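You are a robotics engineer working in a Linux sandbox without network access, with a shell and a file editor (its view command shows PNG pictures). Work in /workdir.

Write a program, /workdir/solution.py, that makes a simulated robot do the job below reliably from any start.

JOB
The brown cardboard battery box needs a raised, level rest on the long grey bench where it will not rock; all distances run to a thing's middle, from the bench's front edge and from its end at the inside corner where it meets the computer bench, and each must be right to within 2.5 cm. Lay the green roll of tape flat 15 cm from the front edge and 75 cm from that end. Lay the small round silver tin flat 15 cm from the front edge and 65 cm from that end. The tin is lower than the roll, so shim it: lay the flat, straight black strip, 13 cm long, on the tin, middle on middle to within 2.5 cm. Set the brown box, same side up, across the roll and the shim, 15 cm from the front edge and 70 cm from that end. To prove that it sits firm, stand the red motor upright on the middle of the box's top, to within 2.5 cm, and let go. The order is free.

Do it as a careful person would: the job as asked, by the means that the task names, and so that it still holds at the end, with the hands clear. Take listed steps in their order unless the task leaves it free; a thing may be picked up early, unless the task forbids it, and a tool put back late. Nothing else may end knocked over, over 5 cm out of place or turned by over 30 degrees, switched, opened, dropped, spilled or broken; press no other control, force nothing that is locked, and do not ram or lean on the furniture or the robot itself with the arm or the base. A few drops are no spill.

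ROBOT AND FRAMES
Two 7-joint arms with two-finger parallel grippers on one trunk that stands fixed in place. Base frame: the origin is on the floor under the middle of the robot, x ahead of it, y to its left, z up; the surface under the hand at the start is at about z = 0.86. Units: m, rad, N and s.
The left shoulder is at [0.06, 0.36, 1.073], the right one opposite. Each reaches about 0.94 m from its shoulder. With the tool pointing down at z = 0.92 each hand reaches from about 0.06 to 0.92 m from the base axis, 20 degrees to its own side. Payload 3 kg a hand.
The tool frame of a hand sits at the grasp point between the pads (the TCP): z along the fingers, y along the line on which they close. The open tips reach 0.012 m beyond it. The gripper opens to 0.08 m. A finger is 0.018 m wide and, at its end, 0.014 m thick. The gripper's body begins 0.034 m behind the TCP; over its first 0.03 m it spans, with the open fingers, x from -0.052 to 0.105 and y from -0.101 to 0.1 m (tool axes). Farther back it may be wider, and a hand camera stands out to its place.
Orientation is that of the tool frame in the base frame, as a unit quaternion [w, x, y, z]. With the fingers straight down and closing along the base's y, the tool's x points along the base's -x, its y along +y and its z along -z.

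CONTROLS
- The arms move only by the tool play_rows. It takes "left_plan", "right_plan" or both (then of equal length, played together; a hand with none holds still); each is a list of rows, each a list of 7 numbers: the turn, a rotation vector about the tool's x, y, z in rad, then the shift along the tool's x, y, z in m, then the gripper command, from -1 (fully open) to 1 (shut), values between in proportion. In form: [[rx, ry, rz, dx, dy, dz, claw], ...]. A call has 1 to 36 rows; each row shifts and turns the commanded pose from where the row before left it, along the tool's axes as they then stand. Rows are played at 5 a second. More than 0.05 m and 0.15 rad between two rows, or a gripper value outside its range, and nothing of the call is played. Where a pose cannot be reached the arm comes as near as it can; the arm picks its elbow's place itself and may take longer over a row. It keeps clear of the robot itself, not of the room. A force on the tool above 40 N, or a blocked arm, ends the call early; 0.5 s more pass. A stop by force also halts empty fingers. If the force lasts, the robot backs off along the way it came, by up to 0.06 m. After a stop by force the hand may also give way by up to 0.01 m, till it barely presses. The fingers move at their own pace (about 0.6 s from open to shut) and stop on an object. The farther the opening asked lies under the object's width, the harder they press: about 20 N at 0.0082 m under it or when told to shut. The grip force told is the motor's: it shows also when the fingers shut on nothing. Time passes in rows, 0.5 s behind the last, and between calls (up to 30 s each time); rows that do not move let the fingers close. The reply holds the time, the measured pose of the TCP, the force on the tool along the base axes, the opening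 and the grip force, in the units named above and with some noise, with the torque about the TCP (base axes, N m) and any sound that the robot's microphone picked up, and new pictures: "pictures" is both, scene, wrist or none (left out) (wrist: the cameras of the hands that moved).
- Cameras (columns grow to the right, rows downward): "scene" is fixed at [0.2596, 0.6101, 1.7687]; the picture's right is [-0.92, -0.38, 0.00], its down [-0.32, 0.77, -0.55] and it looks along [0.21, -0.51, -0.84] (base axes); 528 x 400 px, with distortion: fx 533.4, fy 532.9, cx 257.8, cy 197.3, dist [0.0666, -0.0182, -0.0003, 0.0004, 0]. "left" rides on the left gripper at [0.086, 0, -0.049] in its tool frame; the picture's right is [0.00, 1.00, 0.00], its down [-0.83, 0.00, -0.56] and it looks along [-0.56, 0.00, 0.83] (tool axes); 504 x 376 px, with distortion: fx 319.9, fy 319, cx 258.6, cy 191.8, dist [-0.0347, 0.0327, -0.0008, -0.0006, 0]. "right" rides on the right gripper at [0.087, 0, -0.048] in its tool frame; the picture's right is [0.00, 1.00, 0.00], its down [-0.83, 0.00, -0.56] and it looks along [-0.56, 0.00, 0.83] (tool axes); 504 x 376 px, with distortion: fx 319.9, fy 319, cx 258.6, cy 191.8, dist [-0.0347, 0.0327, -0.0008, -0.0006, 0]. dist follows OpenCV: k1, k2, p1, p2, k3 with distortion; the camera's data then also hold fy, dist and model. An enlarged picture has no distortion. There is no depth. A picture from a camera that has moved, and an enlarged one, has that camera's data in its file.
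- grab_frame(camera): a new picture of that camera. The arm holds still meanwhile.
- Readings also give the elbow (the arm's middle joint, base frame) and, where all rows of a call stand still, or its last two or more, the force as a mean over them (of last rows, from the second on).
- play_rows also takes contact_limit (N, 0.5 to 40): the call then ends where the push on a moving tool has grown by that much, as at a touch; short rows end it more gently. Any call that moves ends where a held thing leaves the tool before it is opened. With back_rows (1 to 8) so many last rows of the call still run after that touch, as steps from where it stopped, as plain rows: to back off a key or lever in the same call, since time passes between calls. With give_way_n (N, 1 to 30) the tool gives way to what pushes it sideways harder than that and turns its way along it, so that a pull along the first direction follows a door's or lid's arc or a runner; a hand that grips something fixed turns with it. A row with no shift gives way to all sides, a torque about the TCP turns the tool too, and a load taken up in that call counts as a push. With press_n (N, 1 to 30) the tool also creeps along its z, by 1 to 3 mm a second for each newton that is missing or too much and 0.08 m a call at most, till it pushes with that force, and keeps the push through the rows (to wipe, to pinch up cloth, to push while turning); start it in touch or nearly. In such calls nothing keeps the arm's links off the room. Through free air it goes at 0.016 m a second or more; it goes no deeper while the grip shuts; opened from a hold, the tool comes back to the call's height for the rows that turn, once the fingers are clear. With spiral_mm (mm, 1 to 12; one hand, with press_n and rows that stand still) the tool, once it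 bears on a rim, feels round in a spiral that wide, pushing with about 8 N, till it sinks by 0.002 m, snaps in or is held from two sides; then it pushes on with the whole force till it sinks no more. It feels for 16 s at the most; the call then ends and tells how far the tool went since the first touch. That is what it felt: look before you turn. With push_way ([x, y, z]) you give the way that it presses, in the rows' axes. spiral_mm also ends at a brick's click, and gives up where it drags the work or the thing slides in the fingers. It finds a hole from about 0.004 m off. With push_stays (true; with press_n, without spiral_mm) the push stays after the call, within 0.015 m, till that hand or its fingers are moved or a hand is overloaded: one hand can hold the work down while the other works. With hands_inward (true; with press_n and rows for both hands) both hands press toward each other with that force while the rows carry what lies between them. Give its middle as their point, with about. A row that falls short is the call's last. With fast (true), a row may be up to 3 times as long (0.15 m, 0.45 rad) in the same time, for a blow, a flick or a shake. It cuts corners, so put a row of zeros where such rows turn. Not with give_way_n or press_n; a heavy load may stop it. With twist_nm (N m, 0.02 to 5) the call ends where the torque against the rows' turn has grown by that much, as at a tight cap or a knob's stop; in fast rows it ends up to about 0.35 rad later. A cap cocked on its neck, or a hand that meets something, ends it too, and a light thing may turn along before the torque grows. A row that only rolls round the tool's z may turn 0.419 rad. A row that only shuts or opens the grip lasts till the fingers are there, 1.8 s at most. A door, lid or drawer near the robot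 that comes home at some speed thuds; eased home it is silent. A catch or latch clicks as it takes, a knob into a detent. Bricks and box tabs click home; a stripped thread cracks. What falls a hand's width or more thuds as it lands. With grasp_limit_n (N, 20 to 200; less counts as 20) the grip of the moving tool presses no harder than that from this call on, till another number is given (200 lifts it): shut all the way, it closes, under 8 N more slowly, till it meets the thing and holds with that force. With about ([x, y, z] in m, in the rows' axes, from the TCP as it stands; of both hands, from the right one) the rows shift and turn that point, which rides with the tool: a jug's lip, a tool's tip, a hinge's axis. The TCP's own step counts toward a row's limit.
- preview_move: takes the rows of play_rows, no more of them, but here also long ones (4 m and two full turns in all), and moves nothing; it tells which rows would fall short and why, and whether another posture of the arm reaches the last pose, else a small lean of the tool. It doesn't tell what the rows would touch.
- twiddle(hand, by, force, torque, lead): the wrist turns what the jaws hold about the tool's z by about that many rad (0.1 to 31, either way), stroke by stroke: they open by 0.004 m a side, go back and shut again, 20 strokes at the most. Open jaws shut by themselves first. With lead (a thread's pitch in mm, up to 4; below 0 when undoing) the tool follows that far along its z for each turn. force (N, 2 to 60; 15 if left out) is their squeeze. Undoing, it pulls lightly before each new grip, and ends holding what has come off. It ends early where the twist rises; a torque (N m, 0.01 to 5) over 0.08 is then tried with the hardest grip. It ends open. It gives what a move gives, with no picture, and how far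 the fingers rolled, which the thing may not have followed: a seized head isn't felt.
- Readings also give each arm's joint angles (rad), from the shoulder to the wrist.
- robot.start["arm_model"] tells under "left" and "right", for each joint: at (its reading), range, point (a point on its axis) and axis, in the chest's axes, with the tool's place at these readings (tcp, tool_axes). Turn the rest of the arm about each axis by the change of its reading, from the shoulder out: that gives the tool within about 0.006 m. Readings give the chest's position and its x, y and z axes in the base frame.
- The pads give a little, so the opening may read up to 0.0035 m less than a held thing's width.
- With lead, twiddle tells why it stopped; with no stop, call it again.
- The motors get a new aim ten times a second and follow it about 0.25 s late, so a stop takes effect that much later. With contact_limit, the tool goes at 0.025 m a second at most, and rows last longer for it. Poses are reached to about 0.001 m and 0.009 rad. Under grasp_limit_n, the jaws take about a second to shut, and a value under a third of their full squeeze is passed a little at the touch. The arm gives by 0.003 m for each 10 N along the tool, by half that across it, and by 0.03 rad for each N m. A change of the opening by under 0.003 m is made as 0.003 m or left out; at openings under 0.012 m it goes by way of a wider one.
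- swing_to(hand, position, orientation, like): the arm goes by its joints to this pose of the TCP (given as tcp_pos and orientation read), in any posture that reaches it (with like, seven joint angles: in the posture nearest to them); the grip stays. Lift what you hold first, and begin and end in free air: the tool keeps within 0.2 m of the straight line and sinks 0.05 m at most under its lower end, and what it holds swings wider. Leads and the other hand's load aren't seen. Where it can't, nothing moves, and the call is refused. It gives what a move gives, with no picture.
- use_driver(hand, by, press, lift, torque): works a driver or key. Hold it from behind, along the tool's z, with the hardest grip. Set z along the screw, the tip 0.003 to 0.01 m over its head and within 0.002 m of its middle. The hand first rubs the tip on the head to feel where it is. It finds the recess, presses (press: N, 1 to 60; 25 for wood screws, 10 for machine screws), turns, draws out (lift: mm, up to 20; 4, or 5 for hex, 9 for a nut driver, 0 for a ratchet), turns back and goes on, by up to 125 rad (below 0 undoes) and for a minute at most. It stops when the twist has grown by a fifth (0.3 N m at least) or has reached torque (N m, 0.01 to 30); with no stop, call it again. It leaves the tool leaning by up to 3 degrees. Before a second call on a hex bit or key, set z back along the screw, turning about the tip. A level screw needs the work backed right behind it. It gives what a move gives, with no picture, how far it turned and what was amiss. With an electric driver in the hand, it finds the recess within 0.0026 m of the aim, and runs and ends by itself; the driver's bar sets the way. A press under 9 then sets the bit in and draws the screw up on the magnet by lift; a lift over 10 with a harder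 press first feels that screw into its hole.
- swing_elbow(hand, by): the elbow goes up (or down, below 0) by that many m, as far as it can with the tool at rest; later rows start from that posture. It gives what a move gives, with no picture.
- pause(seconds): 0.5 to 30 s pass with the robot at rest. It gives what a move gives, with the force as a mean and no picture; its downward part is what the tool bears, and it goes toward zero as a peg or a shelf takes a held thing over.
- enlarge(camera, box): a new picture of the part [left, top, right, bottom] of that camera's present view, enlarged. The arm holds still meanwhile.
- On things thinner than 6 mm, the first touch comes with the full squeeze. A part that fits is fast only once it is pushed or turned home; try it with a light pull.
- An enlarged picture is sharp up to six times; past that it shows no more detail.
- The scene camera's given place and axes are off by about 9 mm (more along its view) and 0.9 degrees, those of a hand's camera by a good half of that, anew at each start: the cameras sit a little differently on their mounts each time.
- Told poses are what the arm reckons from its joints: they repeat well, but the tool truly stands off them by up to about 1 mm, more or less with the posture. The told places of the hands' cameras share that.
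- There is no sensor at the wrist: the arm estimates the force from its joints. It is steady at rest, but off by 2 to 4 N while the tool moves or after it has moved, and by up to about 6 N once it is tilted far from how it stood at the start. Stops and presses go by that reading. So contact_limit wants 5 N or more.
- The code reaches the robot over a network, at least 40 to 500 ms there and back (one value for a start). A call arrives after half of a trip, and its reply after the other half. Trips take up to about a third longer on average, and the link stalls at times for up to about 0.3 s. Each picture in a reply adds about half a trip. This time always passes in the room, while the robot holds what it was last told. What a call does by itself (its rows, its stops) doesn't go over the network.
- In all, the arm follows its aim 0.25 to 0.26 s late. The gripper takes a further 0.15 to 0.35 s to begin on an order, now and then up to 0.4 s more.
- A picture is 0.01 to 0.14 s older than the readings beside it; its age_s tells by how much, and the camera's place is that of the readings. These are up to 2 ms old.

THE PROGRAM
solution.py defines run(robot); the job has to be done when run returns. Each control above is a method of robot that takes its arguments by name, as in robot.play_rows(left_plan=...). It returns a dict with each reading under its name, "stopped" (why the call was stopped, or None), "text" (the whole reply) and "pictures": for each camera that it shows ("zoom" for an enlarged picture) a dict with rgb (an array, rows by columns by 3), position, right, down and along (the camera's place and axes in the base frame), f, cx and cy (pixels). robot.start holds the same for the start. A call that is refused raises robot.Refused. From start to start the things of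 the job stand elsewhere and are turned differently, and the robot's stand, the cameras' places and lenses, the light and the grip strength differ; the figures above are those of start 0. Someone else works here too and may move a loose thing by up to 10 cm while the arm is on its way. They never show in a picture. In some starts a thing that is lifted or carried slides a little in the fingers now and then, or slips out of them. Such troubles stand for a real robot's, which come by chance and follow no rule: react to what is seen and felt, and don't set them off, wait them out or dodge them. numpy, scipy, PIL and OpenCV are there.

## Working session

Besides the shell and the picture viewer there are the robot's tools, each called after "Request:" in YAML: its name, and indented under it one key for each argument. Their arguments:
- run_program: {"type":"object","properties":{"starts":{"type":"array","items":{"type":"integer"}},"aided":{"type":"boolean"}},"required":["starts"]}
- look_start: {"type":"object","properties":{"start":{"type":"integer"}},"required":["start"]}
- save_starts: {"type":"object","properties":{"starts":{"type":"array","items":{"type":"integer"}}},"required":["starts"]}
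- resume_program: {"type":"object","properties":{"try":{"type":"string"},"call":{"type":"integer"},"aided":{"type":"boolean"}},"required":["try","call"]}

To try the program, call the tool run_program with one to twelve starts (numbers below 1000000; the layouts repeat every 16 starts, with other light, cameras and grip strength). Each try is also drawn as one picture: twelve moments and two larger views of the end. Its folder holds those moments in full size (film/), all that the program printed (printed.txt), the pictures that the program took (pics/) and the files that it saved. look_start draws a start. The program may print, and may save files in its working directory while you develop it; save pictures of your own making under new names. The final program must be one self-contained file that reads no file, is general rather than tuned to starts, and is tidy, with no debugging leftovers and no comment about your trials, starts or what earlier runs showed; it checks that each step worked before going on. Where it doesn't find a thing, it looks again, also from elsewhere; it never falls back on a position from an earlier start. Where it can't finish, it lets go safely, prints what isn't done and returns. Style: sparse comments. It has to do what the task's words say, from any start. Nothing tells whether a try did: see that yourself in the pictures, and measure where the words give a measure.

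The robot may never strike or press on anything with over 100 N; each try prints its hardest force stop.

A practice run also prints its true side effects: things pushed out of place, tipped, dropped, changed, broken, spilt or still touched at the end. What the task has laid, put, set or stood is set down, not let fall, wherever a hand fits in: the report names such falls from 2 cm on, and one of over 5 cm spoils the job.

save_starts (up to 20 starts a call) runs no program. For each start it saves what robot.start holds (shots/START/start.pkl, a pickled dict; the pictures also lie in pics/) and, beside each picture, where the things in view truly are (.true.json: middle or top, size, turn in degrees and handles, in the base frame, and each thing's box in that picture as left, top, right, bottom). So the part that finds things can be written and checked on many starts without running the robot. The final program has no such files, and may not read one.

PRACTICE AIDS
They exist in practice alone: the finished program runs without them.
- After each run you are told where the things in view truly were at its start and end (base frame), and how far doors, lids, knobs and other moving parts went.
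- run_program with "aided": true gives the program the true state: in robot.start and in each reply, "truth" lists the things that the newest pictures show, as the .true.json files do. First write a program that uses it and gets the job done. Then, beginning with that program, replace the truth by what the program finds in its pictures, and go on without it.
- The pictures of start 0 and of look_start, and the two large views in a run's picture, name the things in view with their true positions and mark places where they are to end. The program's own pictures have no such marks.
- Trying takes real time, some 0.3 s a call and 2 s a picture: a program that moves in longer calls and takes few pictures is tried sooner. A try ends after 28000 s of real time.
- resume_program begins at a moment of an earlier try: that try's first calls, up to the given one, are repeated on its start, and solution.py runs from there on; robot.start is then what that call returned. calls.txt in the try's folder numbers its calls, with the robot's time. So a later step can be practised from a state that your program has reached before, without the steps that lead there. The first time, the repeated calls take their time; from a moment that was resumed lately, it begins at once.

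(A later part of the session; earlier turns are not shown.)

Request:
run_program:
  starts: [120,121,122,123,124,125,126,127,128,129,130,131]

```text
start 120: the program ran to its end; ended at 320 s after 142 calls; force stops 0; side effects: none; picture: runs/026_start120/film.png
truly, at the start (base frame, m): insulating tape middle [0.5, 0.03, 0.869], turned 180.0 degrees; solder paste tin middle [0.52, -0.12, 0.867], turned 180.0 degrees; frame arm middle [0.29, 0.05, 0.862], turned -90.0 degrees; battery box middle [0.465, 0.38, 1.01], turned -176.0 degrees; brushless motor middle [0.492, -0.25, 0.879], turned 180.0 degrees; black mapping drone second propeller middle [0.62, 0.18, 1.001], turned to 0.0 degrees (shut 0.0, open 360.0); black mapping drone middle [0.455, 0.38, 0.927], turned 180.0 degrees; black mapping drone first propeller middle [0.29, 0.18, 1.001], turned to -0.0 degrees (shut 0.0, open 360.0); grey inspection drone first propeller middle [0.575, 0.585, 1.12], turned to 0.0 degrees (shut 0.0, open 360.0); telemetry radio middle [0.56, -0.513, 1.02], turned 180.0 degrees; black mapping drone third propeller middle [0.62, 0.58, 1.001], turned to 0.0 degrees (shut 0.0, open 360.0)
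truly, at the end (base frame, m): insulating tape middle [0.349, -0.079, 0.87], turned -164.0 degrees; solder paste tin middle [0.347, -0.178, 0.867], turned 175.0 degrees; frame arm middle [0.346, -0.179, 0.876], turned -180.0 degrees; battery box middle [0.35, -0.129, 0.909], turned 90.0 degrees; brushless motor middle [0.342, -0.129, 0.958], turned -180.0 degrees; telemetry radio middle [0.56, -0.513, 1.02], turned 180.0 degrees; black mapping drone middle [0.455, 0.38, 0.927], turned 180.0 degrees; gimbal box middle [0.51, -0.5, 0.915], turned -178.0 degrees; speed controller middle [0.29, -0.44, 0.865], turned -150.0 degrees; black mapping drone second propeller middle [0.62, 0.18, 1.001], turned to 0.0 degrees (shut 0.0, open 360.0)
truly, parts that move: black mapping drone second propeller turns from 0 (shut) to 360 (open) degrees: 0 at the start, 0 to 0 on the way, 0 at the end; black mapping drone first propeller turns from 0 (shut) to 360 (open) degrees: -0 at the start, -0 to -0 on the way, 0 at the end; grey inspection drone first propeller turns from 0 (shut) to 360 (open) degrees: 0 at the start, 0 to 0 on the way, 0 at the end; black mapping drone third propeller turns from 0 (shut) to 360 (open) degrees: 0 at the start, 0 to 0 on the way, 0 at the end; grey inspection drone fourth propeller turns from 0 (shut) to 360 (open) degrees: 0 at the start, 0 to 0 on the way, 0 at the end; black mapping drone fourth propeller turns from 0 (shut) to 360 (open) degrees: -0 at the start, -0 to -0 on the way, -0 at the end; copier copy button slides from 0 (shut) to 4 (open) mm: -0 at the start, -0 to -0 on the way, -0 at the end
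Setback: the tin is not where it was.
Setback: the tin slipped out of the fingers.
The job is done.

start 121: the program ran to its end; ended at 374 s after 176 calls; force stops 0; side effects: none; picture: runs/026_start121/film.png
truly, at the start (base frame, m): insulating tape middle [0.5, 0.08, 0.869], turned 180.0 degrees; drone bench top [0.44, 0.7, 0.86], turned 180.0 degrees; solder paste tin middle [0.52, -0.07, 0.867], turned 180.0 degrees; frame arm middle [0.29, 0.1, 0.862], turned -90.0 degrees; battery box middle [0.465, 0.43, 1.01], turned -176.0 degrees; brushless motor middle [0.492, -0.2, 0.879], turned 180.0 degrees; black mapping drone second propeller middle [0.62, 0.23, 1.001], turned to 0.0 degrees (shut 0.0, open 360.0); grey inspection drone first propeller middle [0.575, 0.635, 1.12], turned to 0.0 degrees (shut 0.0, open 360.0); black mapping drone middle [0.455, 0.43, 0.927], turned 180.0 degrees; black mapping drone first propeller middle [0.29, 0.23, 1.001], turned to -0.0 degrees (shut 0.0, open 360.0); black mapping drone third propeller middle [0.62, 0.63, 1.001], turned to 0.0 degrees (shut 0.0, open 360.0); telemetry radio middle [0.56, -0.463, 1.02], turned 180.0 degrees; grey inspection drone fourth propeller middle [0.335, 0.635, 1.12], turned to 0.0 degrees (shut 0.0, open 360.0)
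truly, at the end (base frame, m): insulating tape middle [0.347, -0.03, 0.87], turned -165.0 degrees; drone bench top [0.44, 0.7, 0.86], turned 180.0 degrees; solder paste tin middle [0.347, -0.129, 0.867], turned 165.0 degrees; frame arm middle [0.347, -0.131, 0.876], turned -179.0 degrees; battery box middle [0.349, -0.078, 0.909], turned 90.0 degrees; brushless motor middle [0.341, -0.079, 0.958], turned 180.0 degrees; grey inspection drone fourth propeller middle [0.335, 0.635, 1.12], turned to 0.0 degrees (shut 0.0, open 360.0); grey inspection drone first propeller middle [0.575, 0.635, 1.12], turned to 0.0 degrees (shut 0.0, open 360.0); telemetry radio middle [0.56, -0.463, 1.02], turned 180.0 degrees; black mapping drone first propeller middle [0.29, 0.23, 1.001], turned to 0.0 degrees (shut 0.0, open 360.0); black mapping drone fourth propeller middle [0.29, 0.63, 1.001], turned to 0.0 degrees (shut 0.0, open 360.0); black mapping drone middle [0.455, 0.43, 0.927], turned 180.0 degrees; gimbal box middle [0.51, -0.45, 0.915], turned -178.0 degrees; black mapping drone second propeller middle [0.62, 0.23, 1.001], turned to 0.0 degrees (shut 0.0, open 360.0); black mapping drone third propeller middle [0.62, 0.63, 1.001], turned to 0.0 degrees (shut 0.0, open 360.0); speed controller middle [0.29, -0.39, 0.865], turned -150.0 degrees
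truly, parts that move: black mapping drone second propeller turns from 0 (shut) to 360 (open) degrees: 0 at the start, 0 to 0 on the way, 0 at the end; grey inspection drone first propeller turns from 0 (shut) to 360 (open) degrees: 0 at the start, 0 to 0 on the way, 0 at the end; black mapping drone first propeller turns from 0 (shut) to 360 (open) degrees: -0 at the start, -0 to -0 on the way, 0 at the end; black mapping drone third propeller turns from 0 (shut) to 360 (open) degrees: 0 at the start, 0 to 0 on the way, 0 at the end; grey inspection drone fourth propeller turns from 0 (shut) to 360 (open) degrees: 0 at the start, 0 to 0 on the way, 0 at the end; black mapping drone fourth propeller turns from 0 (shut) to 360 (open) degrees: -0 at the start, -0 to -0 on the way, 0 at the end; copier copy button slides from 0 (shut) to 4 (open) mm: -0 at the start, -0 to -0 on the way, -0 at the end; copier power button slides from 0 (shut) to 4 (open) mm: -0 at the start, -0 to -0 on the way, -0 at the end
Setback: the tape slipped out of the fingers.
Setback: the box slipped out of the fingers.
Setback: the motor slipped out of the fingers.
The job is done.

start 122: the program ran to its end; ended at 259 s after 118 calls; force stops 0; side effects: none; picture: runs/026_start122/film.png
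truly, at the start (base frame, m): insulating tape middle [0.6, -0.02, 0.869], turned -180.0 degrees; solder paste tin middle [0.62, -0.17, 0.867], turned -180.0 degrees; frame arm middle [0.39, 0.0, 0.862], turned -90.0 degrees; battery box middle [0.565, 0.33, 1.01], turned -176.0 degrees; brushless motor middle [0.592, -0.3, 0.879], turned -180.0 degrees; black mapping drone first propeller middle [0.39, 0.13, 1.001], turned to -0.0 degrees (shut 0.0, open 360.0); telemetry radio middle [0.66, -0.562, 1.02], turned -180.0 degrees; black mapping drone second propeller middle [0.72, 0.13, 1.001], turned to 0.0 degrees (shut 0.0, open 360.0); gimbal box middle [0.61, -0.55, 0.915], turned -178.0 degrees; black mapping drone middle [0.555, 0.33, 0.927], turned -180.0 degrees; speed controller middle [0.39, -0.49, 0.865], turned -150.0 degrees
truly, at the end (base frame, m): insulating tape middle [0.449, -0.127, 0.87], turned -150.0 degrees; solder paste tin middle [0.446, -0.225, 0.867], turned 165.0 degrees; frame arm middle [0.447, -0.227, 0.876], turned -179.0 degrees; battery box middle [0.449, -0.179, 0.909], turned 90.0 degrees; brushless motor middle [0.44, -0.178, 0.958], turned -180.0 degrees; grey inspection drone fourth propeller middle [0.435, 0.535, 1.12], turned to 0.0 degrees (shut 0.0, open 360.0); black mapping drone fourth propeller middle [0.39, 0.53, 1.001], turned to 0.0 degrees (shut 0.0, open 360.0); grey inspection drone first propeller middle [0.675, 0.535, 1.12], turned to 0.0 degrees (shut 0.0, open 360.0); black mapping drone first propeller middle [0.39, 0.13, 1.001], turned to 0.0 degrees (shut 0.0, open 360.0); black mapping drone middle [0.555, 0.33, 0.927], turned 180.0 degrees; speed controller middle [0.39, -0.49, 0.865], turned -150.0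 degrees; telemetry radio middle [0.66, -0.562, 1.02], turned -180.0 degrees
truly, parts that move: black mapping drone first propeller turns from 0 (shut) to 360 (open) degrees: -0 at the start, -0 to -0 on the way, 0 at the end; black mapping drone second propeller turns from 0 (shut) to 360 (open) degrees: 0 at the start, 0 to 0 on the way, 0 at the end; grey inspection drone fourth propeller turns from 0 (shut) to 360 (open) degrees: 0 at the start, 0 to 0 on the way, 0 at the end; grey inspection drone first propeller turns from 0 (shut) to 360 (open) degrees: 0 at the start, 0 to 0 on the way, 0 at the end; black mapping drone fourth propeller turns from 0 (shut) to 360 (open) degrees: -0 at the start, -0 to -0 on the way, 0 at the end; black mapping drone third propeller turns from 0 (shut) to 360 (open) degrees: 0 at the start, 0 to 0 on the way, 0 at the end
The job is done.

start 123: the program ran to its end; ended at 262 s after 118 calls; force stops 0; side effects: none; picture: runs/026_start123/film.png
truly, at the start (base frame, m): insulating tape middle [0.55, -0.02, 0.869], turned -180.0 degrees; drone bench top [0.49, 0.6, 0.86], turned -180.0 degrees; solder paste tin middle [0.57, -0.17, 0.867], turned -180.0 degrees; frame arm middle [0.34, 0.0, 0.862], turned -90.0 degrees; battery box middle [0.515, 0.33, 1.01], turned -176.0 degrees; brushless motor middle [0.542, -0.3, 0.879], turned -180.0 degrees; black mapping drone second propeller middle [0.67, 0.13, 1.001], turned to 0.0 degrees (shut 0.0, open 360.0); telemetry radio middle [0.61, -0.562, 1.02], turned -180.0 degrees; grey inspection drone fourth propeller middle [0.385, 0.535, 1.12], turned to 0.0 degrees (shut 0.0, open 360.0); black mapping drone middle [0.505, 0.33, 0.927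], turned -180.0 degrees; grey inspection drone first propeller middle [0.625, 0.535, 1.12], turned to 0.0 degrees (shut 0.0, open 360.0); gimbal box middle [0.56, -0.55, 0.915], turned -178.0 degrees
truly, at the end (base frame, m): insulating tape middle [0.4, -0.129, 0.87], turned 166.0 degrees; drone bench top [0.49, 0.6, 0.86], turned -180.0 degrees; solder paste tin middle [0.399, -0.23, 0.867], turned 165.0 degrees; frame arm middle [0.401, -0.231, 0.876], turned -179.0 degrees; battery box middle [0.4, -0.18, 0.909], turned 90.0 degrees; brushless motor middle [0.392, -0.179, 0.958], turned 165.0 degrees; grey inspection drone fourth propeller middle [0.385, 0.535, 1.12], turned to 0.0 degrees (shut 0.0, open 360.0); black mapping drone fourth propeller middle [0.34, 0.53, 1.001], turned to -0.0 degrees (shut 0.0, open 360.0); grey inspection drone first propeller middle [0.625, 0.535, 1.12], turned to 0.0 degrees (shut 0.0, open 360.0); black mapping drone middle [0.505, 0.33, 0.927], turned 180.0 degrees; telemetry radio middle [0.61, -0.562, 1.02], turned -180.0 degrees; grey inspection drone middle [0.505, 0.735, 0.986], turned -90.0 degrees; black mapping drone third propeller middle [0.67, 0.53, 1.001], turned to -0.0 degrees (shut 0.0, open 360.0); speed controller middle [0.34, -0.49, 0.865], turned -150.0 degrees; gimbal box middle [0.56, -0.55, 0.915], turned -178.0 degrees
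truly, parts that move: black mapping drone second propeller turns from 0 (shut) to 360 (open) degrees: 0 at the start, 0 to 0 on the way, -0 at the end; grey inspection drone fourth propeller turns from 0 (shut) to 360 (open) degrees: 0 at the start, 0 to 0 on the way, 0 at the end; grey inspection drone first propeller turns from 0 (shut) to 360 (open) degrees: 0 at the start, 0 to 0 on the way, 0 at the end; black mapping drone fourth propeller turns from 0 (shut) to 360 (open) degrees: -0 at the start, -0 to -0 on the way, -0 at the end; black mapping drone third propeller turns from 0 (shut) to 360 (open) degrees: 0 at the start, 0 to 0 on the way, -0 at the end; black mapping drone first propeller turns from 0 (shut) to 360 (open) degrees: -0 at the start, -0 to -0 on the way, -0 at the end
The job is done.

start 124: the program ran to its end; ended at 257 s after 118 calls; force stops 0; side effects: none; picture: runs/026_start124/film.png
truly, at the start (base frame, m): insulating tape middle [0.65, -0.02, 0.869], turned -180.0 degrees; drone bench top [0.59, 0.6, 0.86], turned -180.0 degrees; solder paste tin middle [0.67, -0.17, 0.867], turned -180.0 degrees; frame arm middle [0.44, 0.0, 0.862], turned -90.0 degrees; battery box middle [0.615, 0.33, 1.01], turned -176.0 degrees; brushless motor middle [0.642, -0.3, 0.879], turned -180.0 degrees; black mapping drone second propeller middle [0.77, 0.13, 1.001], turned to 0.0 degrees (shut 0.0, open 360.0); black mapping drone middle [0.605, 0.33, 0.927], turned -180.0 degrees; telemetry radio middle [0.71, -0.562, 1.02], turned -180.0 degrees; gimbal box middle [0.66, -0.55, 0.915], turned -178.0 degrees; speed controller middle [0.44, -0.49, 0.865], turned -150.0 degrees; grey inspection drone fourth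 propeller middle [0.485, 0.535, 1.12], turned to 0.0 degrees (shut 0.0, open 360.0); grey inspection drone first propeller middle [0.725, 0.535, 1.12], turned to 0.0 degrees (shut 0.0, open 360.0)
truly, at the end (base frame, m): insulating tape middle [0.499, -0.126, 0.87], turned 165.0 degrees; drone bench top [0.59, 0.6, 0.86], turned -180.0 degrees; solder paste tin middle [0.497, -0.227, 0.867], turned 165.0 degrees; frame arm middle [0.498, -0.229, 0.876], turned -179.0 degrees; battery box middle [0.5, -0.176, 0.909], turned 90.0 degrees; brushless motor middle [0.492, -0.177, 0.958], turned 180.0 degrees; grey inspection drone fourth propeller middle [0.485, 0.535, 1.12], turned to 0.0 degrees (shut 0.0, open 360.0); black mapping drone fourth propeller middle [0.44, 0.53, 1.001], turned to 0.0 degrees (shut 0.0, open 360.0); grey inspection drone first propeller middle [0.725, 0.535, 1.12], turned to 0.0 degrees (shut 0.0, open 360.0); black mapping drone first propeller middle [0.44, 0.13, 1.001], turned to 0.0 degrees (shut 0.0, open 360.0); speed controller middle [0.44, -0.49, 0.865], turned -150.0 degrees; black mapping drone middle [0.605, 0.33, 0.927], turned 180.0 degrees
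truly, parts that move: black mapping drone second propeller turns from 0 (shut) to 360 (open) degrees: 0 at the start, 0 to 0 on the way, 0 at the end; grey inspection drone fourth propeller turns from 0 (shut) to 360 (open) degrees: 0 at the start, 0 to 0 on the way, 0 at the end; grey inspection drone first propeller turns from 0 (shut) to 360 (open) degrees: 0 at the start, 0 to 0 on the way, 0 at the end; black mapping drone fourth propeller turns from 0 (shut) to 360 (open) degrees: -0 at the start, -0 to -0 on the way, 0 at the end; black mapping drone first propeller turns from 0 (shut) to 360 (open) degrees: -0 at the start, -0 to -0 on the way, 0 at the end; black mapping drone third propeller turns from 0 (shut) to 360 (open) degrees: 0 at the start, 0 to 0 on the way, 0 at the end
The job is done.

start 125: the program ran to its end; ended at 264 s after 118 calls; force stops 0; side effects: none; picture: runs/026_start125/film.png
truly, at the start (base frame, m): insulating tape middle [0.6, 0.08, 0.869], turned 180.0 degrees; solder paste tin middle [0.62, -0.07, 0.867], turned 180.0 degrees; frame arm middle [0.39, 0.1, 0.862], turned -90.0 degrees; battery box middle [0.565, 0.43, 1.01], turned -176.0 degrees; brushless motor middle [0.592, -0.2, 0.879], turned 180.0 degrees; black mapping drone first propeller middle [0.39, 0.23, 1.001], turned to -0.0 degrees (shut 0.0, open 360.0); black mapping drone second propeller middle [0.72, 0.23, 1.001], turned to 0.0 degrees (shut 0.0, open 360.0); black mapping drone middle [0.555, 0.43, 0.927], turned 180.0 degrees; telemetry radio middle [0.66, -0.463, 1.02], turned 180.0 degrees; grey inspection drone fourth propeller middle [0.435, 0.635, 1.12], turned to 0.0 degrees (shut 0.0, open 360.0); grey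 inspection drone first propeller middle [0.675, 0.635, 1.12], turned to 0.0 degrees (shut 0.0, open 360.0); gimbal box middle [0.61, -0.45, 0.915], turned -178.0 degrees
truly, at the end (base frame, m): insulating tape middle [0.448, -0.026, 0.87], turned -165.0 degrees; solder paste tin middle [0.446, -0.127, 0.867], turned 165.0 degrees; frame arm middle [0.446, -0.128, 0.876], turned 179.0 degrees; battery box middle [0.449, -0.076, 0.909], turned 90.0 degrees; brushless motor middle [0.44, -0.076, 0.958], turned -180.0 degrees; grey inspection drone fourth propeller middle [0.435, 0.635, 1.12], turned to 0.0 degrees (shut 0.0, open 360.0); black mapping drone first propeller middle [0.39, 0.23, 1.001], turned to 0.0 degrees (shut 0.0, open 360.0); black mapping drone fourth propeller middle [0.39, 0.63, 1.001], turned to 0.0 degrees (shut 0.0, open 360.0); grey inspection drone first propeller middle [0.675, 0.635, 1.12], turned to 0.0 degrees (shut 0.0, open 360.0); black mapping drone middle [0.555, 0.43, 0.927], turned 180.0 degrees; telemetry radio middle [0.66, -0.463, 1.02], turned 180.0 degrees; speed controller middle [0.39, -0.39, 0.865], turned -150.0 degrees; gimbal box middle [0.61, -0.45, 0.915], turned -178.0 degrees; lithium battery middle [0.375, -0.584, 0.874], turned -110.0 degrees
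truly, parts that move: black mapping drone first propeller turns from 0 (shut) to 360 (open) degrees: -0 at the start, -0 to -0 on the way, 0 at the end; black mapping drone second propeller turns from 0 (shut) to 360 (open) degrees: 0 at the start, 0 to 0 on the way, 0 at the end; grey inspection drone fourth propeller turns from 0 (shut) to 360 (open) degrees: 0 at the start, 0 to 0 on the way, 0 at the end; grey inspection drone first propeller turns from 0 (shut) to 360 (open) degrees: 0 at the start, 0 to 0 on the way, 0 at the end; black mapping drone fourth propeller turns from 0 (shut) to 360 (open) degrees: -0 at the start, -0 to -0 on the way, 0 at the end; copier copy button slides from 0 (shut) to 4 (open) mm: -0 at the start, -0 to -0 on the way, -0 at the end; copier power button slides from 0 (shut) to 4 (open) mm: -0 at the start, -0 to -0 on the way, -0 at the end; black mapping drone third propeller turns from 0 (shut) to 360 (open) degrees: 0 at the start, 0 to 0 on the way, 0 at the end
The job is done.

start 126: the program ran to its end; ended at 338 s after 154 calls; force stops 1, the hardest at 40 N; side effects: none; picture: runs/026_start126/film.png
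truly, at the start (base frame, m): insulating tape middle [0.65, 0.03, 0.869], turned 180.0 degrees; solder paste tin middle [0.67, -0.12, 0.867], turned 180.0 degrees; frame arm middle [0.44, 0.05, 0.862], turned -90.0 degrees; battery box middle [0.615, 0.38, 1.01], turned -176.0 degrees; brushless motor middle [0.642, -0.25, 0.879], turned 180.0 degrees; black mapping drone first propeller middle [0.44, 0.18, 1.001], turned to -0.0 degrees (shut 0.0, open 360.0); black mapping drone second propeller middle [0.77, 0.18, 1.001], turned to 0.0 degrees (shut 0.0, open 360.0); black mapping drone middle [0.605, 0.38, 0.927], turned 180.0 degrees; grey inspection drone fourth propeller middle [0.485, 0.585, 1.12], turned to 0.0 degrees (shut 0.0, open 360.0); grey inspection drone first propeller middle [0.725, 0.585, 1.12], turned to 0.0 degrees (shut 0.0, open 360.0)
truly, at the end (base frame, m): insulating tape middle [0.5, -0.082, 0.87], turned -166.0 degrees; drone bench top [0.59, 0.65, 0.86], turned 180.0 degrees; solder paste tin middle [0.497, -0.179, 0.867], turned -150.0 degrees; frame arm middle [0.5, -0.183, 0.876], turned -180.0 degrees; battery box middle [0.499, -0.131, 0.909], turned 90.0 degrees; brushless motor middle [0.49, -0.129, 0.958], turned 165.0 degrees; grey inspection drone fourth propeller middle [0.485, 0.585, 1.12], turned to 0.0 degrees (shut 0.0, open 360.0); black mapping drone fourth propeller middle [0.44, 0.58, 1.001], turned to -0.0 degrees (shut 0.0, open 360.0); black mapping drone first propeller middle [0.44, 0.18, 1.001], turned to -0.0 degrees (shut 0.0, open 360.0); grey inspection drone first propeller middle [0.725, 0.585, 1.12], turned to 0.0 degrees (shut 0.0, open 360.0); speed controller middle [0.44, -0.44, 0.865],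 turned -150.0 degrees; black mapping drone middle [0.605, 0.38, 0.927], turned 180.0 degrees
truly, parts that move: black mapping drone first propeller turns from 0 (shut) to 360 (open) degrees: -0 at the start, -0 to -0 on the way, -0 at the end; black mapping drone second propeller turns from 0 (shut) to 360 (open) degrees: 0 at the start, 0 to 0 on the way, -0 at the end; grey inspection drone fourth propeller turns from 0 (shut) to 360 (open) degrees: 0 at the start, 0 to 0 on the way, 0 at the end; grey inspection drone first propeller turns from 0 (shut) to 360 (open) degrees: 0 at the start, 0 to 0 on the way, 0 at the end; black mapping drone fourth propeller turns from 0 (shut) to 360 (open) degrees: -0 at the start, -0 to -0 on the way, -0 at the end; copier copy button slides from 0 (shut) to 4 (open) mm: -0 at the start, -0 to -0 on the way, -0 at the end; black mapping drone third propeller turns from 0 (shut) to 360 (open) degrees: 0 at the start, 0 to 0 on the way, -0 at the end
Setback: the tin is not where it was.
Setback: the strip slipped out of the fingers.
Setback: the tape slipped out of the fingers.
The job is done.

start 127: the program ran to its end; ended at 258 s after 118 calls; force stops 0; side effects: none; picture: runs/026_start127/film.png
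truly, at the start (base frame, m): insulating tape middle [0.6, -0.02, 0.869], turned 180.0 degrees; solder paste tin middle [0.62, -0.17, 0.867], turned 180.0 degrees; frame arm middle [0.39, 0.0, 0.862], turned -90.0 degrees; battery box middle [0.565, 0.33, 1.01], turned -176.0 degrees; brushless motor middle [0.592, -0.3, 0.879], turned 180.0 degrees; black mapping drone first propeller middle [0.39, 0.13, 1.001], turned to -0.0 degrees (shut 0.0, open 360.0); black mapping drone second propeller middle [0.72, 0.13, 1.001], turned to 0.0 degrees (shut 0.0, open 360.0); telemetry radio middle [0.66, -0.563, 1.02], turned 180.0 degrees; black mapping drone middle [0.555, 0.33, 0.927], turned 180.0 degrees; gimbal box middle [0.61, -0.55, 0.915], turned -178.0 degrees; grey inspection drone fourth propeller middle [0.435, 0.535, 1.12], turned to 0.0 degrees (shut 0.0, open 360.0)
truly, at the end (base frame, m): insulating tape middle [0.45, -0.133, 0.87], turned -165.0 degrees; solder paste tin middle [0.449, -0.232, 0.867], turned 165.0 degrees; frame arm middle [0.45, -0.236, 0.876], turned 180.0 degrees; battery box middle [0.449, -0.183, 0.909], turned 90.0 degrees; brushless motor middle [0.44, -0.186, 0.958], turned -150.0 degrees; grey inspection drone fourth propeller middle [0.435, 0.535, 1.12], turned to 0.0 degrees (shut 0.0, open 360.0); grey inspection drone first propeller middle [0.675, 0.535, 1.12], turned to 0.0 degrees (shut 0.0, open 360.0); black mapping drone first propeller middle [0.39, 0.13, 1.001], turned to 0.0 degrees (shut 0.0, open 360.0); black mapping drone middle [0.555, 0.33, 0.927], turned 180.0 degrees; speed controller middle [0.39, -0.49, 0.865], turned -150.0 degrees; telemetry radio middle [0.66, -0.563, 1.02], turned 180.0 degrees
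truly, parts that move: black mapping drone first propeller turns from 0 (shut) to 360 (open) degrees: -0 at the start, -0 to -0 on the way, 0 at the end; black mapping drone second propeller turns from 0 (shut) to 360 (open) degrees: 0 at the start, 0 to 0 on the way, 0 at the end; grey inspection drone fourth propeller turns from 0 (shut) to 360 (open) degrees: 0 at the start, 0 to 0 on the way, 0 at the end; grey inspection drone first propeller turns from 0 (shut) to 360 (open) degrees: 0 at the start, 0 to 0 on the way, 0 at the end; black mapping drone fourth propeller turns from 0 (shut) to 360 (open) degrees: -0 at the start, -0 to -0 on the way, -0 at the end; black mapping drone third propeller turns from 0 (shut) to 360 (open) degrees: 0 at the start, 0 to 0 on the way, 0 at the end
The job is done.

start 128: the program ran to its end; ended at 248 s after 118 calls; force stops 0; side effects: none; picture: runs/026_start128/film.png
truly, at the start (base frame, m): insulating tape middle [0.5, 0.03, 0.869], turned -180.0 degrees; solder paste tin middle [0.52, -0.12, 0.867], turned -180.0 degrees; frame arm middle [0.29, 0.05, 0.862], turned -90.0 degrees; battery box middle [0.465, 0.38, 1.01], turned -176.0 degrees; brushless motor middle [0.492, -0.25, 0.879], turned -180.0 degrees; black mapping drone second propeller middle [0.62, 0.18, 1.001], turned to 0.0 degrees (shut 0.0, open 360.0); black mapping drone middle [0.455, 0.38, 0.927], turned -180.0 degrees; black mapping drone first propeller middle [0.29, 0.18, 1.001], turned to -0.0 degrees (shut 0.0, open 360.0); telemetry radio middle [0.56, -0.512, 1.02], turned -180.0 degrees
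truly, at the end (base frame, m): insulating tape middle [0.347, -0.078, 0.87], turned -165.0 degrees; solder paste tin middle [0.347, -0.177, 0.867], turned 165.0 degrees; frame arm middle [0.35, -0.177, 0.876], turned -178.0 degrees; battery box middle [0.35, -0.126, 0.909], turned 89.0 degrees; brushless motor middle [0.341, -0.128, 0.958], turned 180.0 degrees; grey inspection drone fourth propeller middle [0.335, 0.585, 1.12], turned to 0.0 degrees (shut 0.0, open 360.0); black mapping drone fourth propeller middle [0.29, 0.58, 1.001], turned to 0.0 degrees (shut 0.0, open 360.0); telemetry radio middle [0.56, -0.512, 1.02], turned -180.0 degrees; black mapping drone middle [0.455, 0.38, 0.927], turned 180.0 degrees; gimbal box middle [0.51, -0.5, 0.915], turned -178.0 degrees; speed controller middle [0.29, -0.44, 0.865], turned -150.0 degrees; black mapping drone second propeller middle [0.62, 0.18, 1.001], turned to 0.0 degrees (shut 0.0, open 360.0)
truly, parts that move: black mapping drone second propeller turns from 0 (shut) to 360 (open) degrees: 0 at the start, 0 to 0 on the way, 0 at the end; black mapping drone first propeller turns from 0 (shut) to 360 (open) degrees: -0 at the start, -0 to -0 on the way, 0 at the end; grey inspection drone fourth propeller turns from 0 (shut) to 360 (open) degrees: 0 at the start, 0 to 0 on the way, 0 at the end; black mapping drone fourth propeller turns from 0 (shut) to 360 (open) degrees: -0 at the start, -0 to -0 on the way, 0 at the end; grey inspection drone first propeller turns from 0 (shut) to 360 (open) degrees: 0 at the start, 0 to 0 on the way, 0 at the end; black mapping drone third propeller turns from 0 (shut) to 360 (open) degrees: 0 at the start, 0 to 0 on the way, 0 at the end; copier copy button slides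 from 0 (shut) to 4 (open) mm: -0 at the start, -0 to -0 on the way, -0 at the end
The job is done.

start 129: the program ran to its end; ended at 299 s after 118 calls; force stops 0; side effects: none; picture: runs/026_start129/film.png
truly, at the start (base frame, m): insulating tape middle [0.6, -0.02, 0.869], turned -180.0 degrees; solder paste tin middle [0.62, -0.17, 0.867], turned -180.0 degrees; frame arm middle [0.39, 0.0, 0.862], turned -90.0 degrees; battery box middle [0.565, 0.33, 1.01], turned -176.0 degrees; brushless motor middle [0.592, -0.3, 0.879], turned -180.0 degrees; black mapping drone first propeller middle [0.39, 0.13, 1.001], turned to -0.0 degrees (shut 0.0, open 360.0); telemetry radio middle [0.66, -0.562, 1.02], turned -180.0 degrees; gimbal box middle [0.61, -0.55, 0.915], turned -178.0 degrees; grey inspection drone fourth propeller middle [0.435, 0.535, 1.12], turned to 0.0 degrees (shut 0.0, open 360.0); black mapping drone second propeller middle [0.72, 0.13, 1.001], turned to 0.0 degrees (shut 0.0, open 360.0); black mapping drone middle [0.555, 0.33, 0.927], turned -180.0 degrees; speed controller middle [0.39, -0.49, 0.865], turned -150.0 degrees; grey inspection drone first propeller middle [0.675, 0.535, 1.12], turned to 0.0 degrees (shut 0.0, open 360.0); black mapping drone fourth propeller middle [0.39, 0.53, 1.001], turned to -0.0 degrees (shut 0.0, open 360.0)
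truly, at the end (base frame, m): insulating tape middle [0.449, -0.129, 0.87], turned -165.0 degrees; solder paste tin middle [0.448, -0.229, 0.867], turned 165.0 degrees; frame arm middle [0.448, -0.231, 0.876], turned -180.0 degrees; battery box middle [0.449, -0.178, 0.909], turned 90.0 degrees; brushless motor middle [0.44, -0.18, 0.958], turned -180.0 degrees; grey inspection drone fourth propeller middle [0.435, 0.535, 1.12], turned to 0.0 degrees (shut 0.0, open 360.0); black mapping drone fourth propeller middle [0.39, 0.53, 1.001], turned to -0.0 degrees (shut 0.0, open 360.0); black mapping drone first propeller middle [0.39, 0.13, 1.001], turned to -0.0 degrees (shut 0.0, open 360.0); black mapping drone middle [0.555, 0.33, 0.927], turned -180.0 degrees; speed controller middle [0.39, -0.49, 0.865], turned -150.0 degrees; grey inspection drone middle [0.555, 0.735, 0.986], turned -90.0 degrees; telemetry radio middle [0.66, -0.562, 1.02], turned -180.0 degrees
truly, parts that move: black mapping drone first propeller turns from 0 (shut) to 360 (open) degrees: -0 at the start, -0 to -0 on the way, -0 at the end; grey inspection drone fourth propeller turns from 0 (shut) to 360 (open) degrees: 0 at the start, 0 to 0 on the way, 0 at the end; black mapping drone second propeller turns from 0 (shut) to 360 (open) degrees: 0 at the start, 0 to 0 on the way, -0 at the end; grey inspection drone first propeller turns from 0 (shut) to 360 (open) degrees: 0 at the start, 0 to 0 on the way, 0 at the end; black mapping drone fourth propeller turns from 0 (shut) to 360 (open) degrees: -0 at the start, -0 to -0 on the way, -0 at the end; black mapping drone third propeller turns from 0 (shut) to 360 (open) degrees: 0 at the start, 0 to 0 on the way, -0 at the end
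The job is done.

start 130: the program ran to its end; ended at 257 s after 118 calls; force stops 0; side effects: none; picture: runs/026_start130/film.png
truly, at the start (base frame, m): insulating tape middle [0.5, 0.03, 0.869], turned 180.0 degrees; solder paste tin middle [0.52, -0.12, 0.867], turned 180.0 degrees; frame arm middle [0.29, 0.05, 0.862], turned -90.0 degrees; battery box middle [0.465, 0.38, 1.01], turned -176.0 degrees; brushless motor middle [0.492, -0.25, 0.879], turned 180.0 degrees; black mapping drone second propeller middle [0.62, 0.18, 1.001], turned to 0.0 degrees (shut 0.0, open 360.0); grey inspection drone first propeller middle [0.575, 0.585, 1.12], turned to 0.0 degrees (shut 0.0, open 360.0); black mapping drone middle [0.455, 0.38, 0.927], turned 180.0 degrees; grey inspection drone fourth propeller middle [0.335, 0.585, 1.12], turned to 0.0 degrees (shut 0.0, open 360.0); telemetry radio middle [0.56, -0.513, 1.02], turned 180.0 degrees; black mapping drone third propeller middle [0.62, 0.58, 1.001], turned to 0.0 degrees (shut 0.0, open 360.0); black mapping drone first propeller middle [0.29, 0.18, 1.001], turned to -0.0 degrees (shut 0.0, open 360.0); gimbal box middle [0.51, -0.5, 0.915], turned -178.0 degrees
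truly, at the end (base frame, m): insulating tape middle [0.349, -0.078, 0.87], turned -165.0 degrees; solder paste tin middle [0.348, -0.177, 0.867], turned 165.0 degrees; frame arm middle [0.352, -0.179, 0.876], turned -179.0 degrees; battery box middle [0.35, -0.127, 0.909], turned 90.0 degrees; brushless motor middle [0.341, -0.127, 0.958], turned 180.0 degrees; grey inspection drone fourth propeller middle [0.335, 0.585, 1.12], turned to 0.0 degrees (shut 0.0, open 360.0); grey inspection drone first propeller middle [0.575, 0.585, 1.12], turned to 0.0 degrees (shut 0.0, open 360.0); black mapping drone fourth propeller middle [0.29, 0.58, 1.001], turned to -0.0 degrees (shut 0.0, open 360.0); telemetry radio middle [0.56, -0.513, 1.02], turned 180.0 degrees; black mapping drone middle [0.455, 0.38, 0.927], turned 180.0 degrees; black mapping drone first propeller middle [0.29, 0.18, 1.001], turned to -0.0 degrees (shut 0.0, open 360.0); gimbal box middle [0.51, -0.5, 0.915], turned -178.0 degrees; speed controller middle [0.29, -0.44, 0.865], turned -150.0 degrees; grey inspection drone middle [0.455, 0.785, 0.986], turned -90.0 degrees; black mapping drone second propeller middle [0.62, 0.18, 1.001], turned to -0.0 degrees (shut 0.0, open 360.0)
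truly, parts that move: black mapping drone second propeller turns from 0 (shut) to 360 (open) degrees: 0 at the start, 0 to 0 on the way, -0 at the end; grey inspection drone first propeller turns from 0 (shut) to 360 (open) degrees: 0 at the start, 0 to 0 on the way, 0 at the end; grey inspection drone fourth propeller turns from 0 (shut) to 360 (open) degrees: 0 at the start, 0 to 0 on the way, 0 at the end; black mapping drone third propeller turns from 0 (shut) to 360 (open) degrees: 0 at the start, 0 to 0 on the way, -0 at the end; black mapping drone first propeller turns from 0 (shut) to 360 (open) degrees: -0 at the start, -0 to -0 on the way, -0 at the end; black mapping drone fourth propeller turns from 0 (shut) to 360 (open) degrees: -0 at the start, -0 to -0 on the way, -0 at the end; copier copy button slides from 0 (shut) to 4 (open) mm: -0 at the start, -0 to -0 on the way, -0 at the end
The job is done.

start 131: the program ran to its end; ended at 452 s after 189 calls; force stops 0; side effects: none; picture: runs/026_start131/film.png
truly, at the start (base frame, m): insulating tape middle [0.55, 0.03, 0.869], turned 180.0 degrees; solder paste tin middle [0.57, -0.12, 0.867], turned 180.0 degrees; frame arm middle [0.34, 0.05, 0.862], turned -90.0 degrees; battery box middle [0.515, 0.38, 1.01], turned -176.0 degrees; brushless motor middle [0.542, -0.25, 0.879], turned 180.0 degrees; black mapping drone first propeller middle [0.34, 0.18, 1.001], turned to -0.0 degrees (shut 0.0, open 360.0); black mapping drone second propeller middle [0.67, 0.18, 1.001], turned to 0.0 degrees (shut 0.0, open 360.0); black mapping drone middle [0.505, 0.38, 0.927], turned 180.0 degrees; telemetry radio middle [0.61, -0.513, 1.02], turned 180.0 degrees; grey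 inspection drone fourth propeller middle [0.385, 0.585, 1.12], turned to 0.0 degrees (shut 0.0, open 360.0); grey inspection drone first propeller middle [0.625, 0.585, 1.12], turned to 0.0 degrees (shut 0.0, open 360.0); gimbal box middle [0.56, -0.5, 0.915], turned -178.0 degrees
truly, at the end (base frame, m): insulating tape middle [0.36, -0.077, 0.87], turned 156.0 degrees; solder paste tin middle [0.362, -0.176, 0.867], turned -175.0 degrees; frame arm middle [0.358, -0.178, 0.876], turned 0.0 degrees; battery box middle [0.362, -0.126, 0.909], turned 90.0 degrees; brushless motor middle [0.353, -0.125, 0.958], turned 175.0 degrees; grey inspection drone fourth propeller middle [0.385, 0.585, 1.12], turned to 0.0 degrees (shut 0.0, open 360.0); grey inspection drone first propeller middle [0.625, 0.585, 1.12], turned to 0.0 degrees (shut 0.0, open 360.0); black mapping drone first propeller middle [0.34, 0.18, 1.001], turned to -0.0 degrees (shut 0.0, open 360.0); black mapping drone middle [0.505, 0.38, 0.927], turned 180.0 degrees; telemetry radio middle [0.61, -0.513, 1.02], turned 180.0 degrees; gimbal box middle [0.56, -0.5, 0.915], turned -178.0 degrees; speed controller middle [0.34, -0.44, 0.865], turned -150.0 degrees; black mapping drone third propeller middle [0.67, 0.58, 1.001], turned to -0.0 degrees (shut 0.0, open 360.0)
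truly, parts that move: black mapping drone first propeller turns from 0 (shut) to 360 (open) degrees: -0 at the start, -0 to -0 on the way, -0 at the end; black mapping drone second propeller turns from 0 (shut) to 360 (open) degrees: 0 at the start, 0 to 0 on the way, -0 at the end; grey inspection drone fourth propeller turns from 0 (shut) to 360 (open) degrees: 0 at the start, 0 to 0 on the way, 0 at the end; grey inspection drone first propeller turns from 0 (shut) to 360 (open) degrees: 0 at the start, 0 to 0 on the way, 0 at the end; black mapping drone fourth propeller turns from 0 (shut) to 360 (open) degrees: -0 at the start, -0 to -0 on the way, -0 at the end; black mapping drone third propeller turns from 0 (shut) to 360 (open) degrees: 0 at the start, 0 to 0 on the way, -0 at the end; copier copy button slides from 0 (shut) to 4 (open) mm: -0 at the start, -0 to -0 on the way, -0 at the end
Setback: the tin slipped out of the fingers.
Setback: the strip slipped out of the fingers.
Setback: the strip is not where it was.
Setback: the tape slipped out of the fingers.
The job is done.
```

View /workdir/runs/026_start131/film.png

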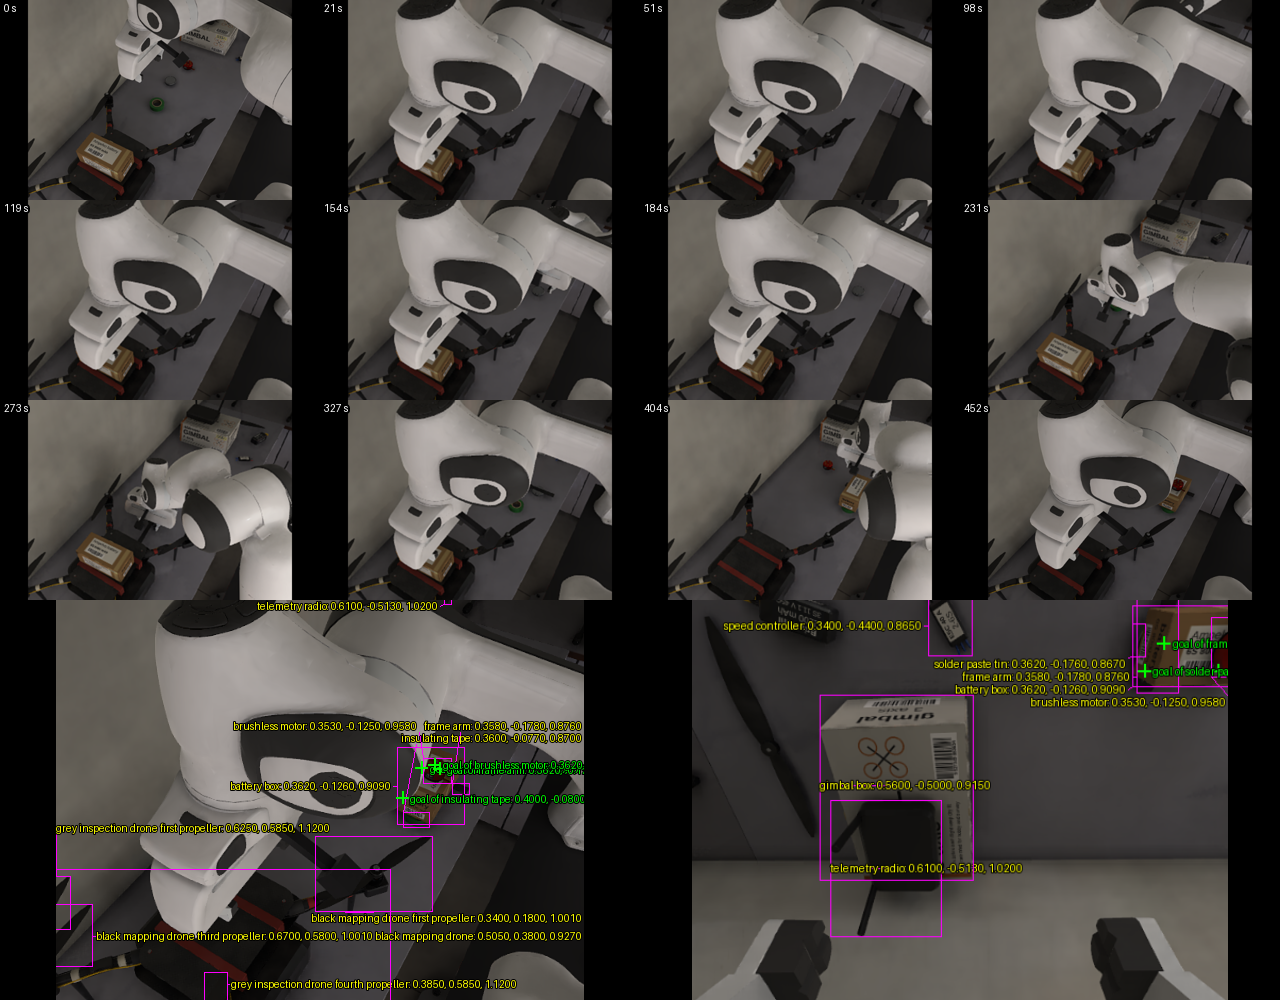

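```bash
cd /workdir && cmp solution.py dev/main.py && ls runs/026_start131/pics | grep png | head -24 | tr '\n' ' '; echo; cat dev/replay.py; cat dev/sheet.py; head -40 runs/026_start131/calls.txt | tr '\n' ';'; echo; ls runs | wc -l; du -sh runs
```

```text
000_left.png 000_right.png 000_scene.png 001_left.png 004_left.png 006_left.png 009_left.png 011_left.png 014_left.png 016_left.png 019_right.png 022_right.png 025_right.png 027_right.png 029_right.png 032_right.png 034_right.png 039_right.png 041_right.png 046_right.png 050_right.png 061_right.png 064_right.png 068_right.png 
"""Replays a logged try offline: the program gets the logged replies while its calls match in kind."""
import sys,pickle,time; sys.path.insert(0,'/workdir/dev')
import numpy as np, cv2
import main as M
from sheet import sheet
NAMES={'tape':'insulating tape','tin':'solder paste tin','strip':'frame arm','box':'battery box','motor':'brushless motor'}
class End(BaseException): pass
class Fake:
    class Refused(Exception): pass
    def __init__(s,run,upto=10**9):
        s.log=pickle.load(open(f'/workdir/runs/{run}/log.pkl','rb')); s.start=s.log[0][2]; s.n=0; s.upto=upto
    def __getattr__(s,name):
        def call(**kw):
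            s.n+=1
            if s.n>=len(s.log) or s.n>s.upto or s.log[s.n][0]!=name: raise End(s.n)
            return s.log[s.n][2]
        return call
def replay(run,upto=10**9):
    r=Fake(run,upto); j=M.Job(r)
    try: j.survey(); j.work()
    except End as e: pass
    return j,r
def views(run,job=None):
    """All views of a log, with call number and truth."""
    log=pickle.load(open(f'/workdir/runs/{run}/log.pkl','rb')); out=[]; st=log[0][2]
    for n,(name,kw,r) in enumerate(log):
        if 'left_tcp_pos' in r: st=r
        if name=='grab_frame':
            h=kw['camera']; v=M.View(r['pictures'][h],np.array(st[h+'_tcp_pos']),M.Rotation.from_quat(np.roll(st[h+'_orientation'],-1)).as_matrix(),st[h+'_grip_width'])
            v.n,v.hand=n,h; v.truth={k:t for k,nm in NAMES.items() for t in r.get('truth',[]) if t['name']==nm}
            if job: v.develop(*job.arms[h=='right'].camera)
            out.append(v)
    return out
def heightmap(room,k=5):
    solid=~room.free&(room.hits>=3); H=(solid*(np.arange(solid.shape[2])+1)).max(2)
    return cv2.resize(cv2.applyColorMap((H*7.9).astype(np.uint8),cv2.COLORMAP_TURBO),None,fx=k,fy=k,interpolation=0)
import sys, cv2, numpy as np, glob
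def sheet(ims, out, cols=3, size=(504,376), labels=None):
    ims=[cv2.resize(i,size) for i in ims]
    if labels:
        for i,l in zip(ims,labels): cv2.putText(i,str(l),(4,18),0,0.55,(0,255,255),1,cv2.LINE_AA)
    while len(ims)%cols: ims.append(np.zeros_like(ims[0]))
    cv2.imwrite(out,np.vstack([np.hstack(ims[i:i+cols]) for i in range(0,len(ims),cols)]))
if __name__=='__main__':
    out=sys.argv[1]; cols=int(sys.argv[2]); fs=sys.argv[3:]
    sheet([cv2.imread(f) for f in fs],out,cols,labels=[f.split('/')[-3][:14]+' '+f.split('/')[-1] if f.count('/')>1 else f for f in fs])
1 0.1 s grab_frame;2 1.8 s play_rows;3 3.2 s play_rows;4 3.4 s grab_frame;5 4.8 s play_rows;6 5.0 s grab_frame;7 6.8 s play_rows;8 7.1 s grab_frame;9 9.0 s play_rows;10 9.2 s grab_frame;11 12.8 s play_rows;12 13.0 s grab_frame;13 17.1 s play_rows;14 17.4 s grab_frame;15 20.6 s play_rows;16 21.7 s grab_frame;17 23.6 s play_rows;18 24.9 s play_rows;19 25.2 s grab_frame;20 26.6 s play_rows;21 26.8 s grab_frame;22 28.5 s play_rows;23 28.7 s grab_frame;24 30.6 s play_rows;25 31.0 s grab_frame;26 34.7 s play_rows;27 34.9 s grab_frame;28 39.0 s play_rows;29 39.2 s grab_frame;30 42.5 s play_rows;31 51.4 s play_rows;32 51.7 s grab_frame;33 53.3 s play_rows;34 53.6 s grab_frame;35 56.8 s play_rows;36 90.2 s play_rows;37 90.4 s grab_frame;38 92.6 s play_rows;39 98.4 s play_rows;40 98.7 s grab_frame;
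90
2.3G	runs
```

Request:
save_starts:
  starts: [112,113,114,115,116,117,118,119,120,121,122,123,124,125,126,127,128,129,130,131]

```text
shots/112: start.pkl, pics/000_scene.true.json, pics/000_right.true.json, pics/000_left.true.json
shots/113: start.pkl, pics/000_scene.true.json, pics/000_right.true.json, pics/000_left.true.json
shots/114: start.pkl, pics/000_scene.true.json, pics/000_right.true.json, pics/000_left.true.json
shots/115: start.pkl, pics/000_scene.true.json, pics/000_right.true.json, pics/000_left.true.json
shots/116: start.pkl, pics/000_scene.true.json, pics/000_right.true.json, pics/000_left.true.json
shots/117: start.pkl, pics/000_scene.true.json, pics/000_right.true.json, pics/000_left.true.json
shots/118: start.pkl, pics/000_scene.true.json, pics/000_right.true.json, pics/000_left.true.json
shots/119: start.pkl, pics/000_scene.true.json, pics/000_right.true.json, pics/000_left.true.json
shots/120: start.pkl, pics/000_scene.true.json, pics/000_right.true.json, pics/000_left.true.json
shots/121: start.pkl, pics/000_scene.true.json, pics/000_right.true.json, pics/000_left.true.json
shots/122: start.pkl, pics/000_scene.true.json, pics/000_right.true.json, pics/000_left.true.json
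shots/123: start.pkl, pics/000_scene.true.json, pics/000_right.true.json, pics/000_left.true.json
shots/124: start.pkl, pics/000_scene.true.json, pics/000_right.true.json, pics/000_left.true.json
shots/125: start.pkl, pics/000_scene.true.json, pics/000_right.true.json, pics/000_left.true.json
shots/126: start.pkl, pics/000_scene.true.json, pics/000_right.true.json, pics/000_left.true.json
shots/127: start.pkl, pics/000_scene.true.json, pics/000_right.true.json, pics/000_left.true.json
shots/128: start.pkl, pics/000_scene.true.json, pics/000_right.true.json, pics/000_left.true.json
shots/129: start.pkl, pics/000_scene.true.json, pics/000_right.true.json, pics/000_left.true.json
shots/130: start.pkl, pics/000_scene.true.json, pics/000_right.true.json, pics/000_left.true.json
shots/131: start.pkl, pics/000_scene.true.json, pics/000_right.true.json, pics/000_left.true.json
```

Request:
save_starts:
  starts: [104,105,106,107,108,109,110,111]

```text
shots/104: start.pkl, pics/000_scene.true.json, pics/000_right.true.json, pics/000_left.true.json
shots/105: start.pkl, pics/000_scene.true.json, pics/000_right.true.json, pics/000_left.true.json
shots/106: start.pkl, pics/000_scene.true.json, pics/000_right.true.json, pics/000_left.true.json
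shots/107: start.pkl, pics/000_scene.true.json, pics/000_right.true.json, pics/000_left.true.json
shots/108: start.pkl, pics/000_scene.true.json, pics/000_right.true.json, pics/000_left.true.json
shots/109: start.pkl, pics/000_scene.true.json, pics/000_right.true.json, pics/000_left.true.json
shots/110: start.pkl, pics/000_scene.true.json, pics/000_right.true.json, pics/000_left.true.json
shots/111: start.pkl, pics/000_scene.true.json, pics/000_right.true.json, pics/000_left.true.json
```

```bash
cd /workdir && python dev/sheet.py v.png 3 $(ls runs/026_start131/pics/{001,006,009,011,014,016}_left.png runs/026_start131/pics/{019,025,027,029,032,034}_right.png) && ls runs | tr '\n' ' '; nproc
```

```text
002_start1 003_start0 004_start0 005_start0 006_start0 006_start1 006_start12 006_start13 006_start14 006_start4 006_start5 006_start7 007_start0 007_start12 008_start12 008_start14 008_start4 008_start5 009_start14 009_start2 009_start3 009_start5 010_start6 010_start8 010_start9 011_start10 011_start11 011_start15 012_start16 012_start17 012_start20 012_start23 012_start28 012_start29 013_start18 013_start21 013_start25 013_start27 013_start30 013_start39 014_start19 014_start22 014_start24 014_start26 014_start55 014_start71 015_start1 016_start14 017_start71 018_start32 018_start33 018_start34 018_start35 018_start36 018_start37 018_start38 018_start87 019_start104 019_start105 019_start106 019_start107 019_start108 019_start109 019_start110 019_start111 020_start112 020_start113 020_start114 020_start115 020_start116 020_start117 020_start118 020_start119 021_start116 022_start116 023_start116 024_start116 025_start116 026_start120 026_start121 026_start122 026_start123 026_start124 026_start125 026_start126 026_start127 026_start128 026_start129 026_start130 026_start131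 2
```

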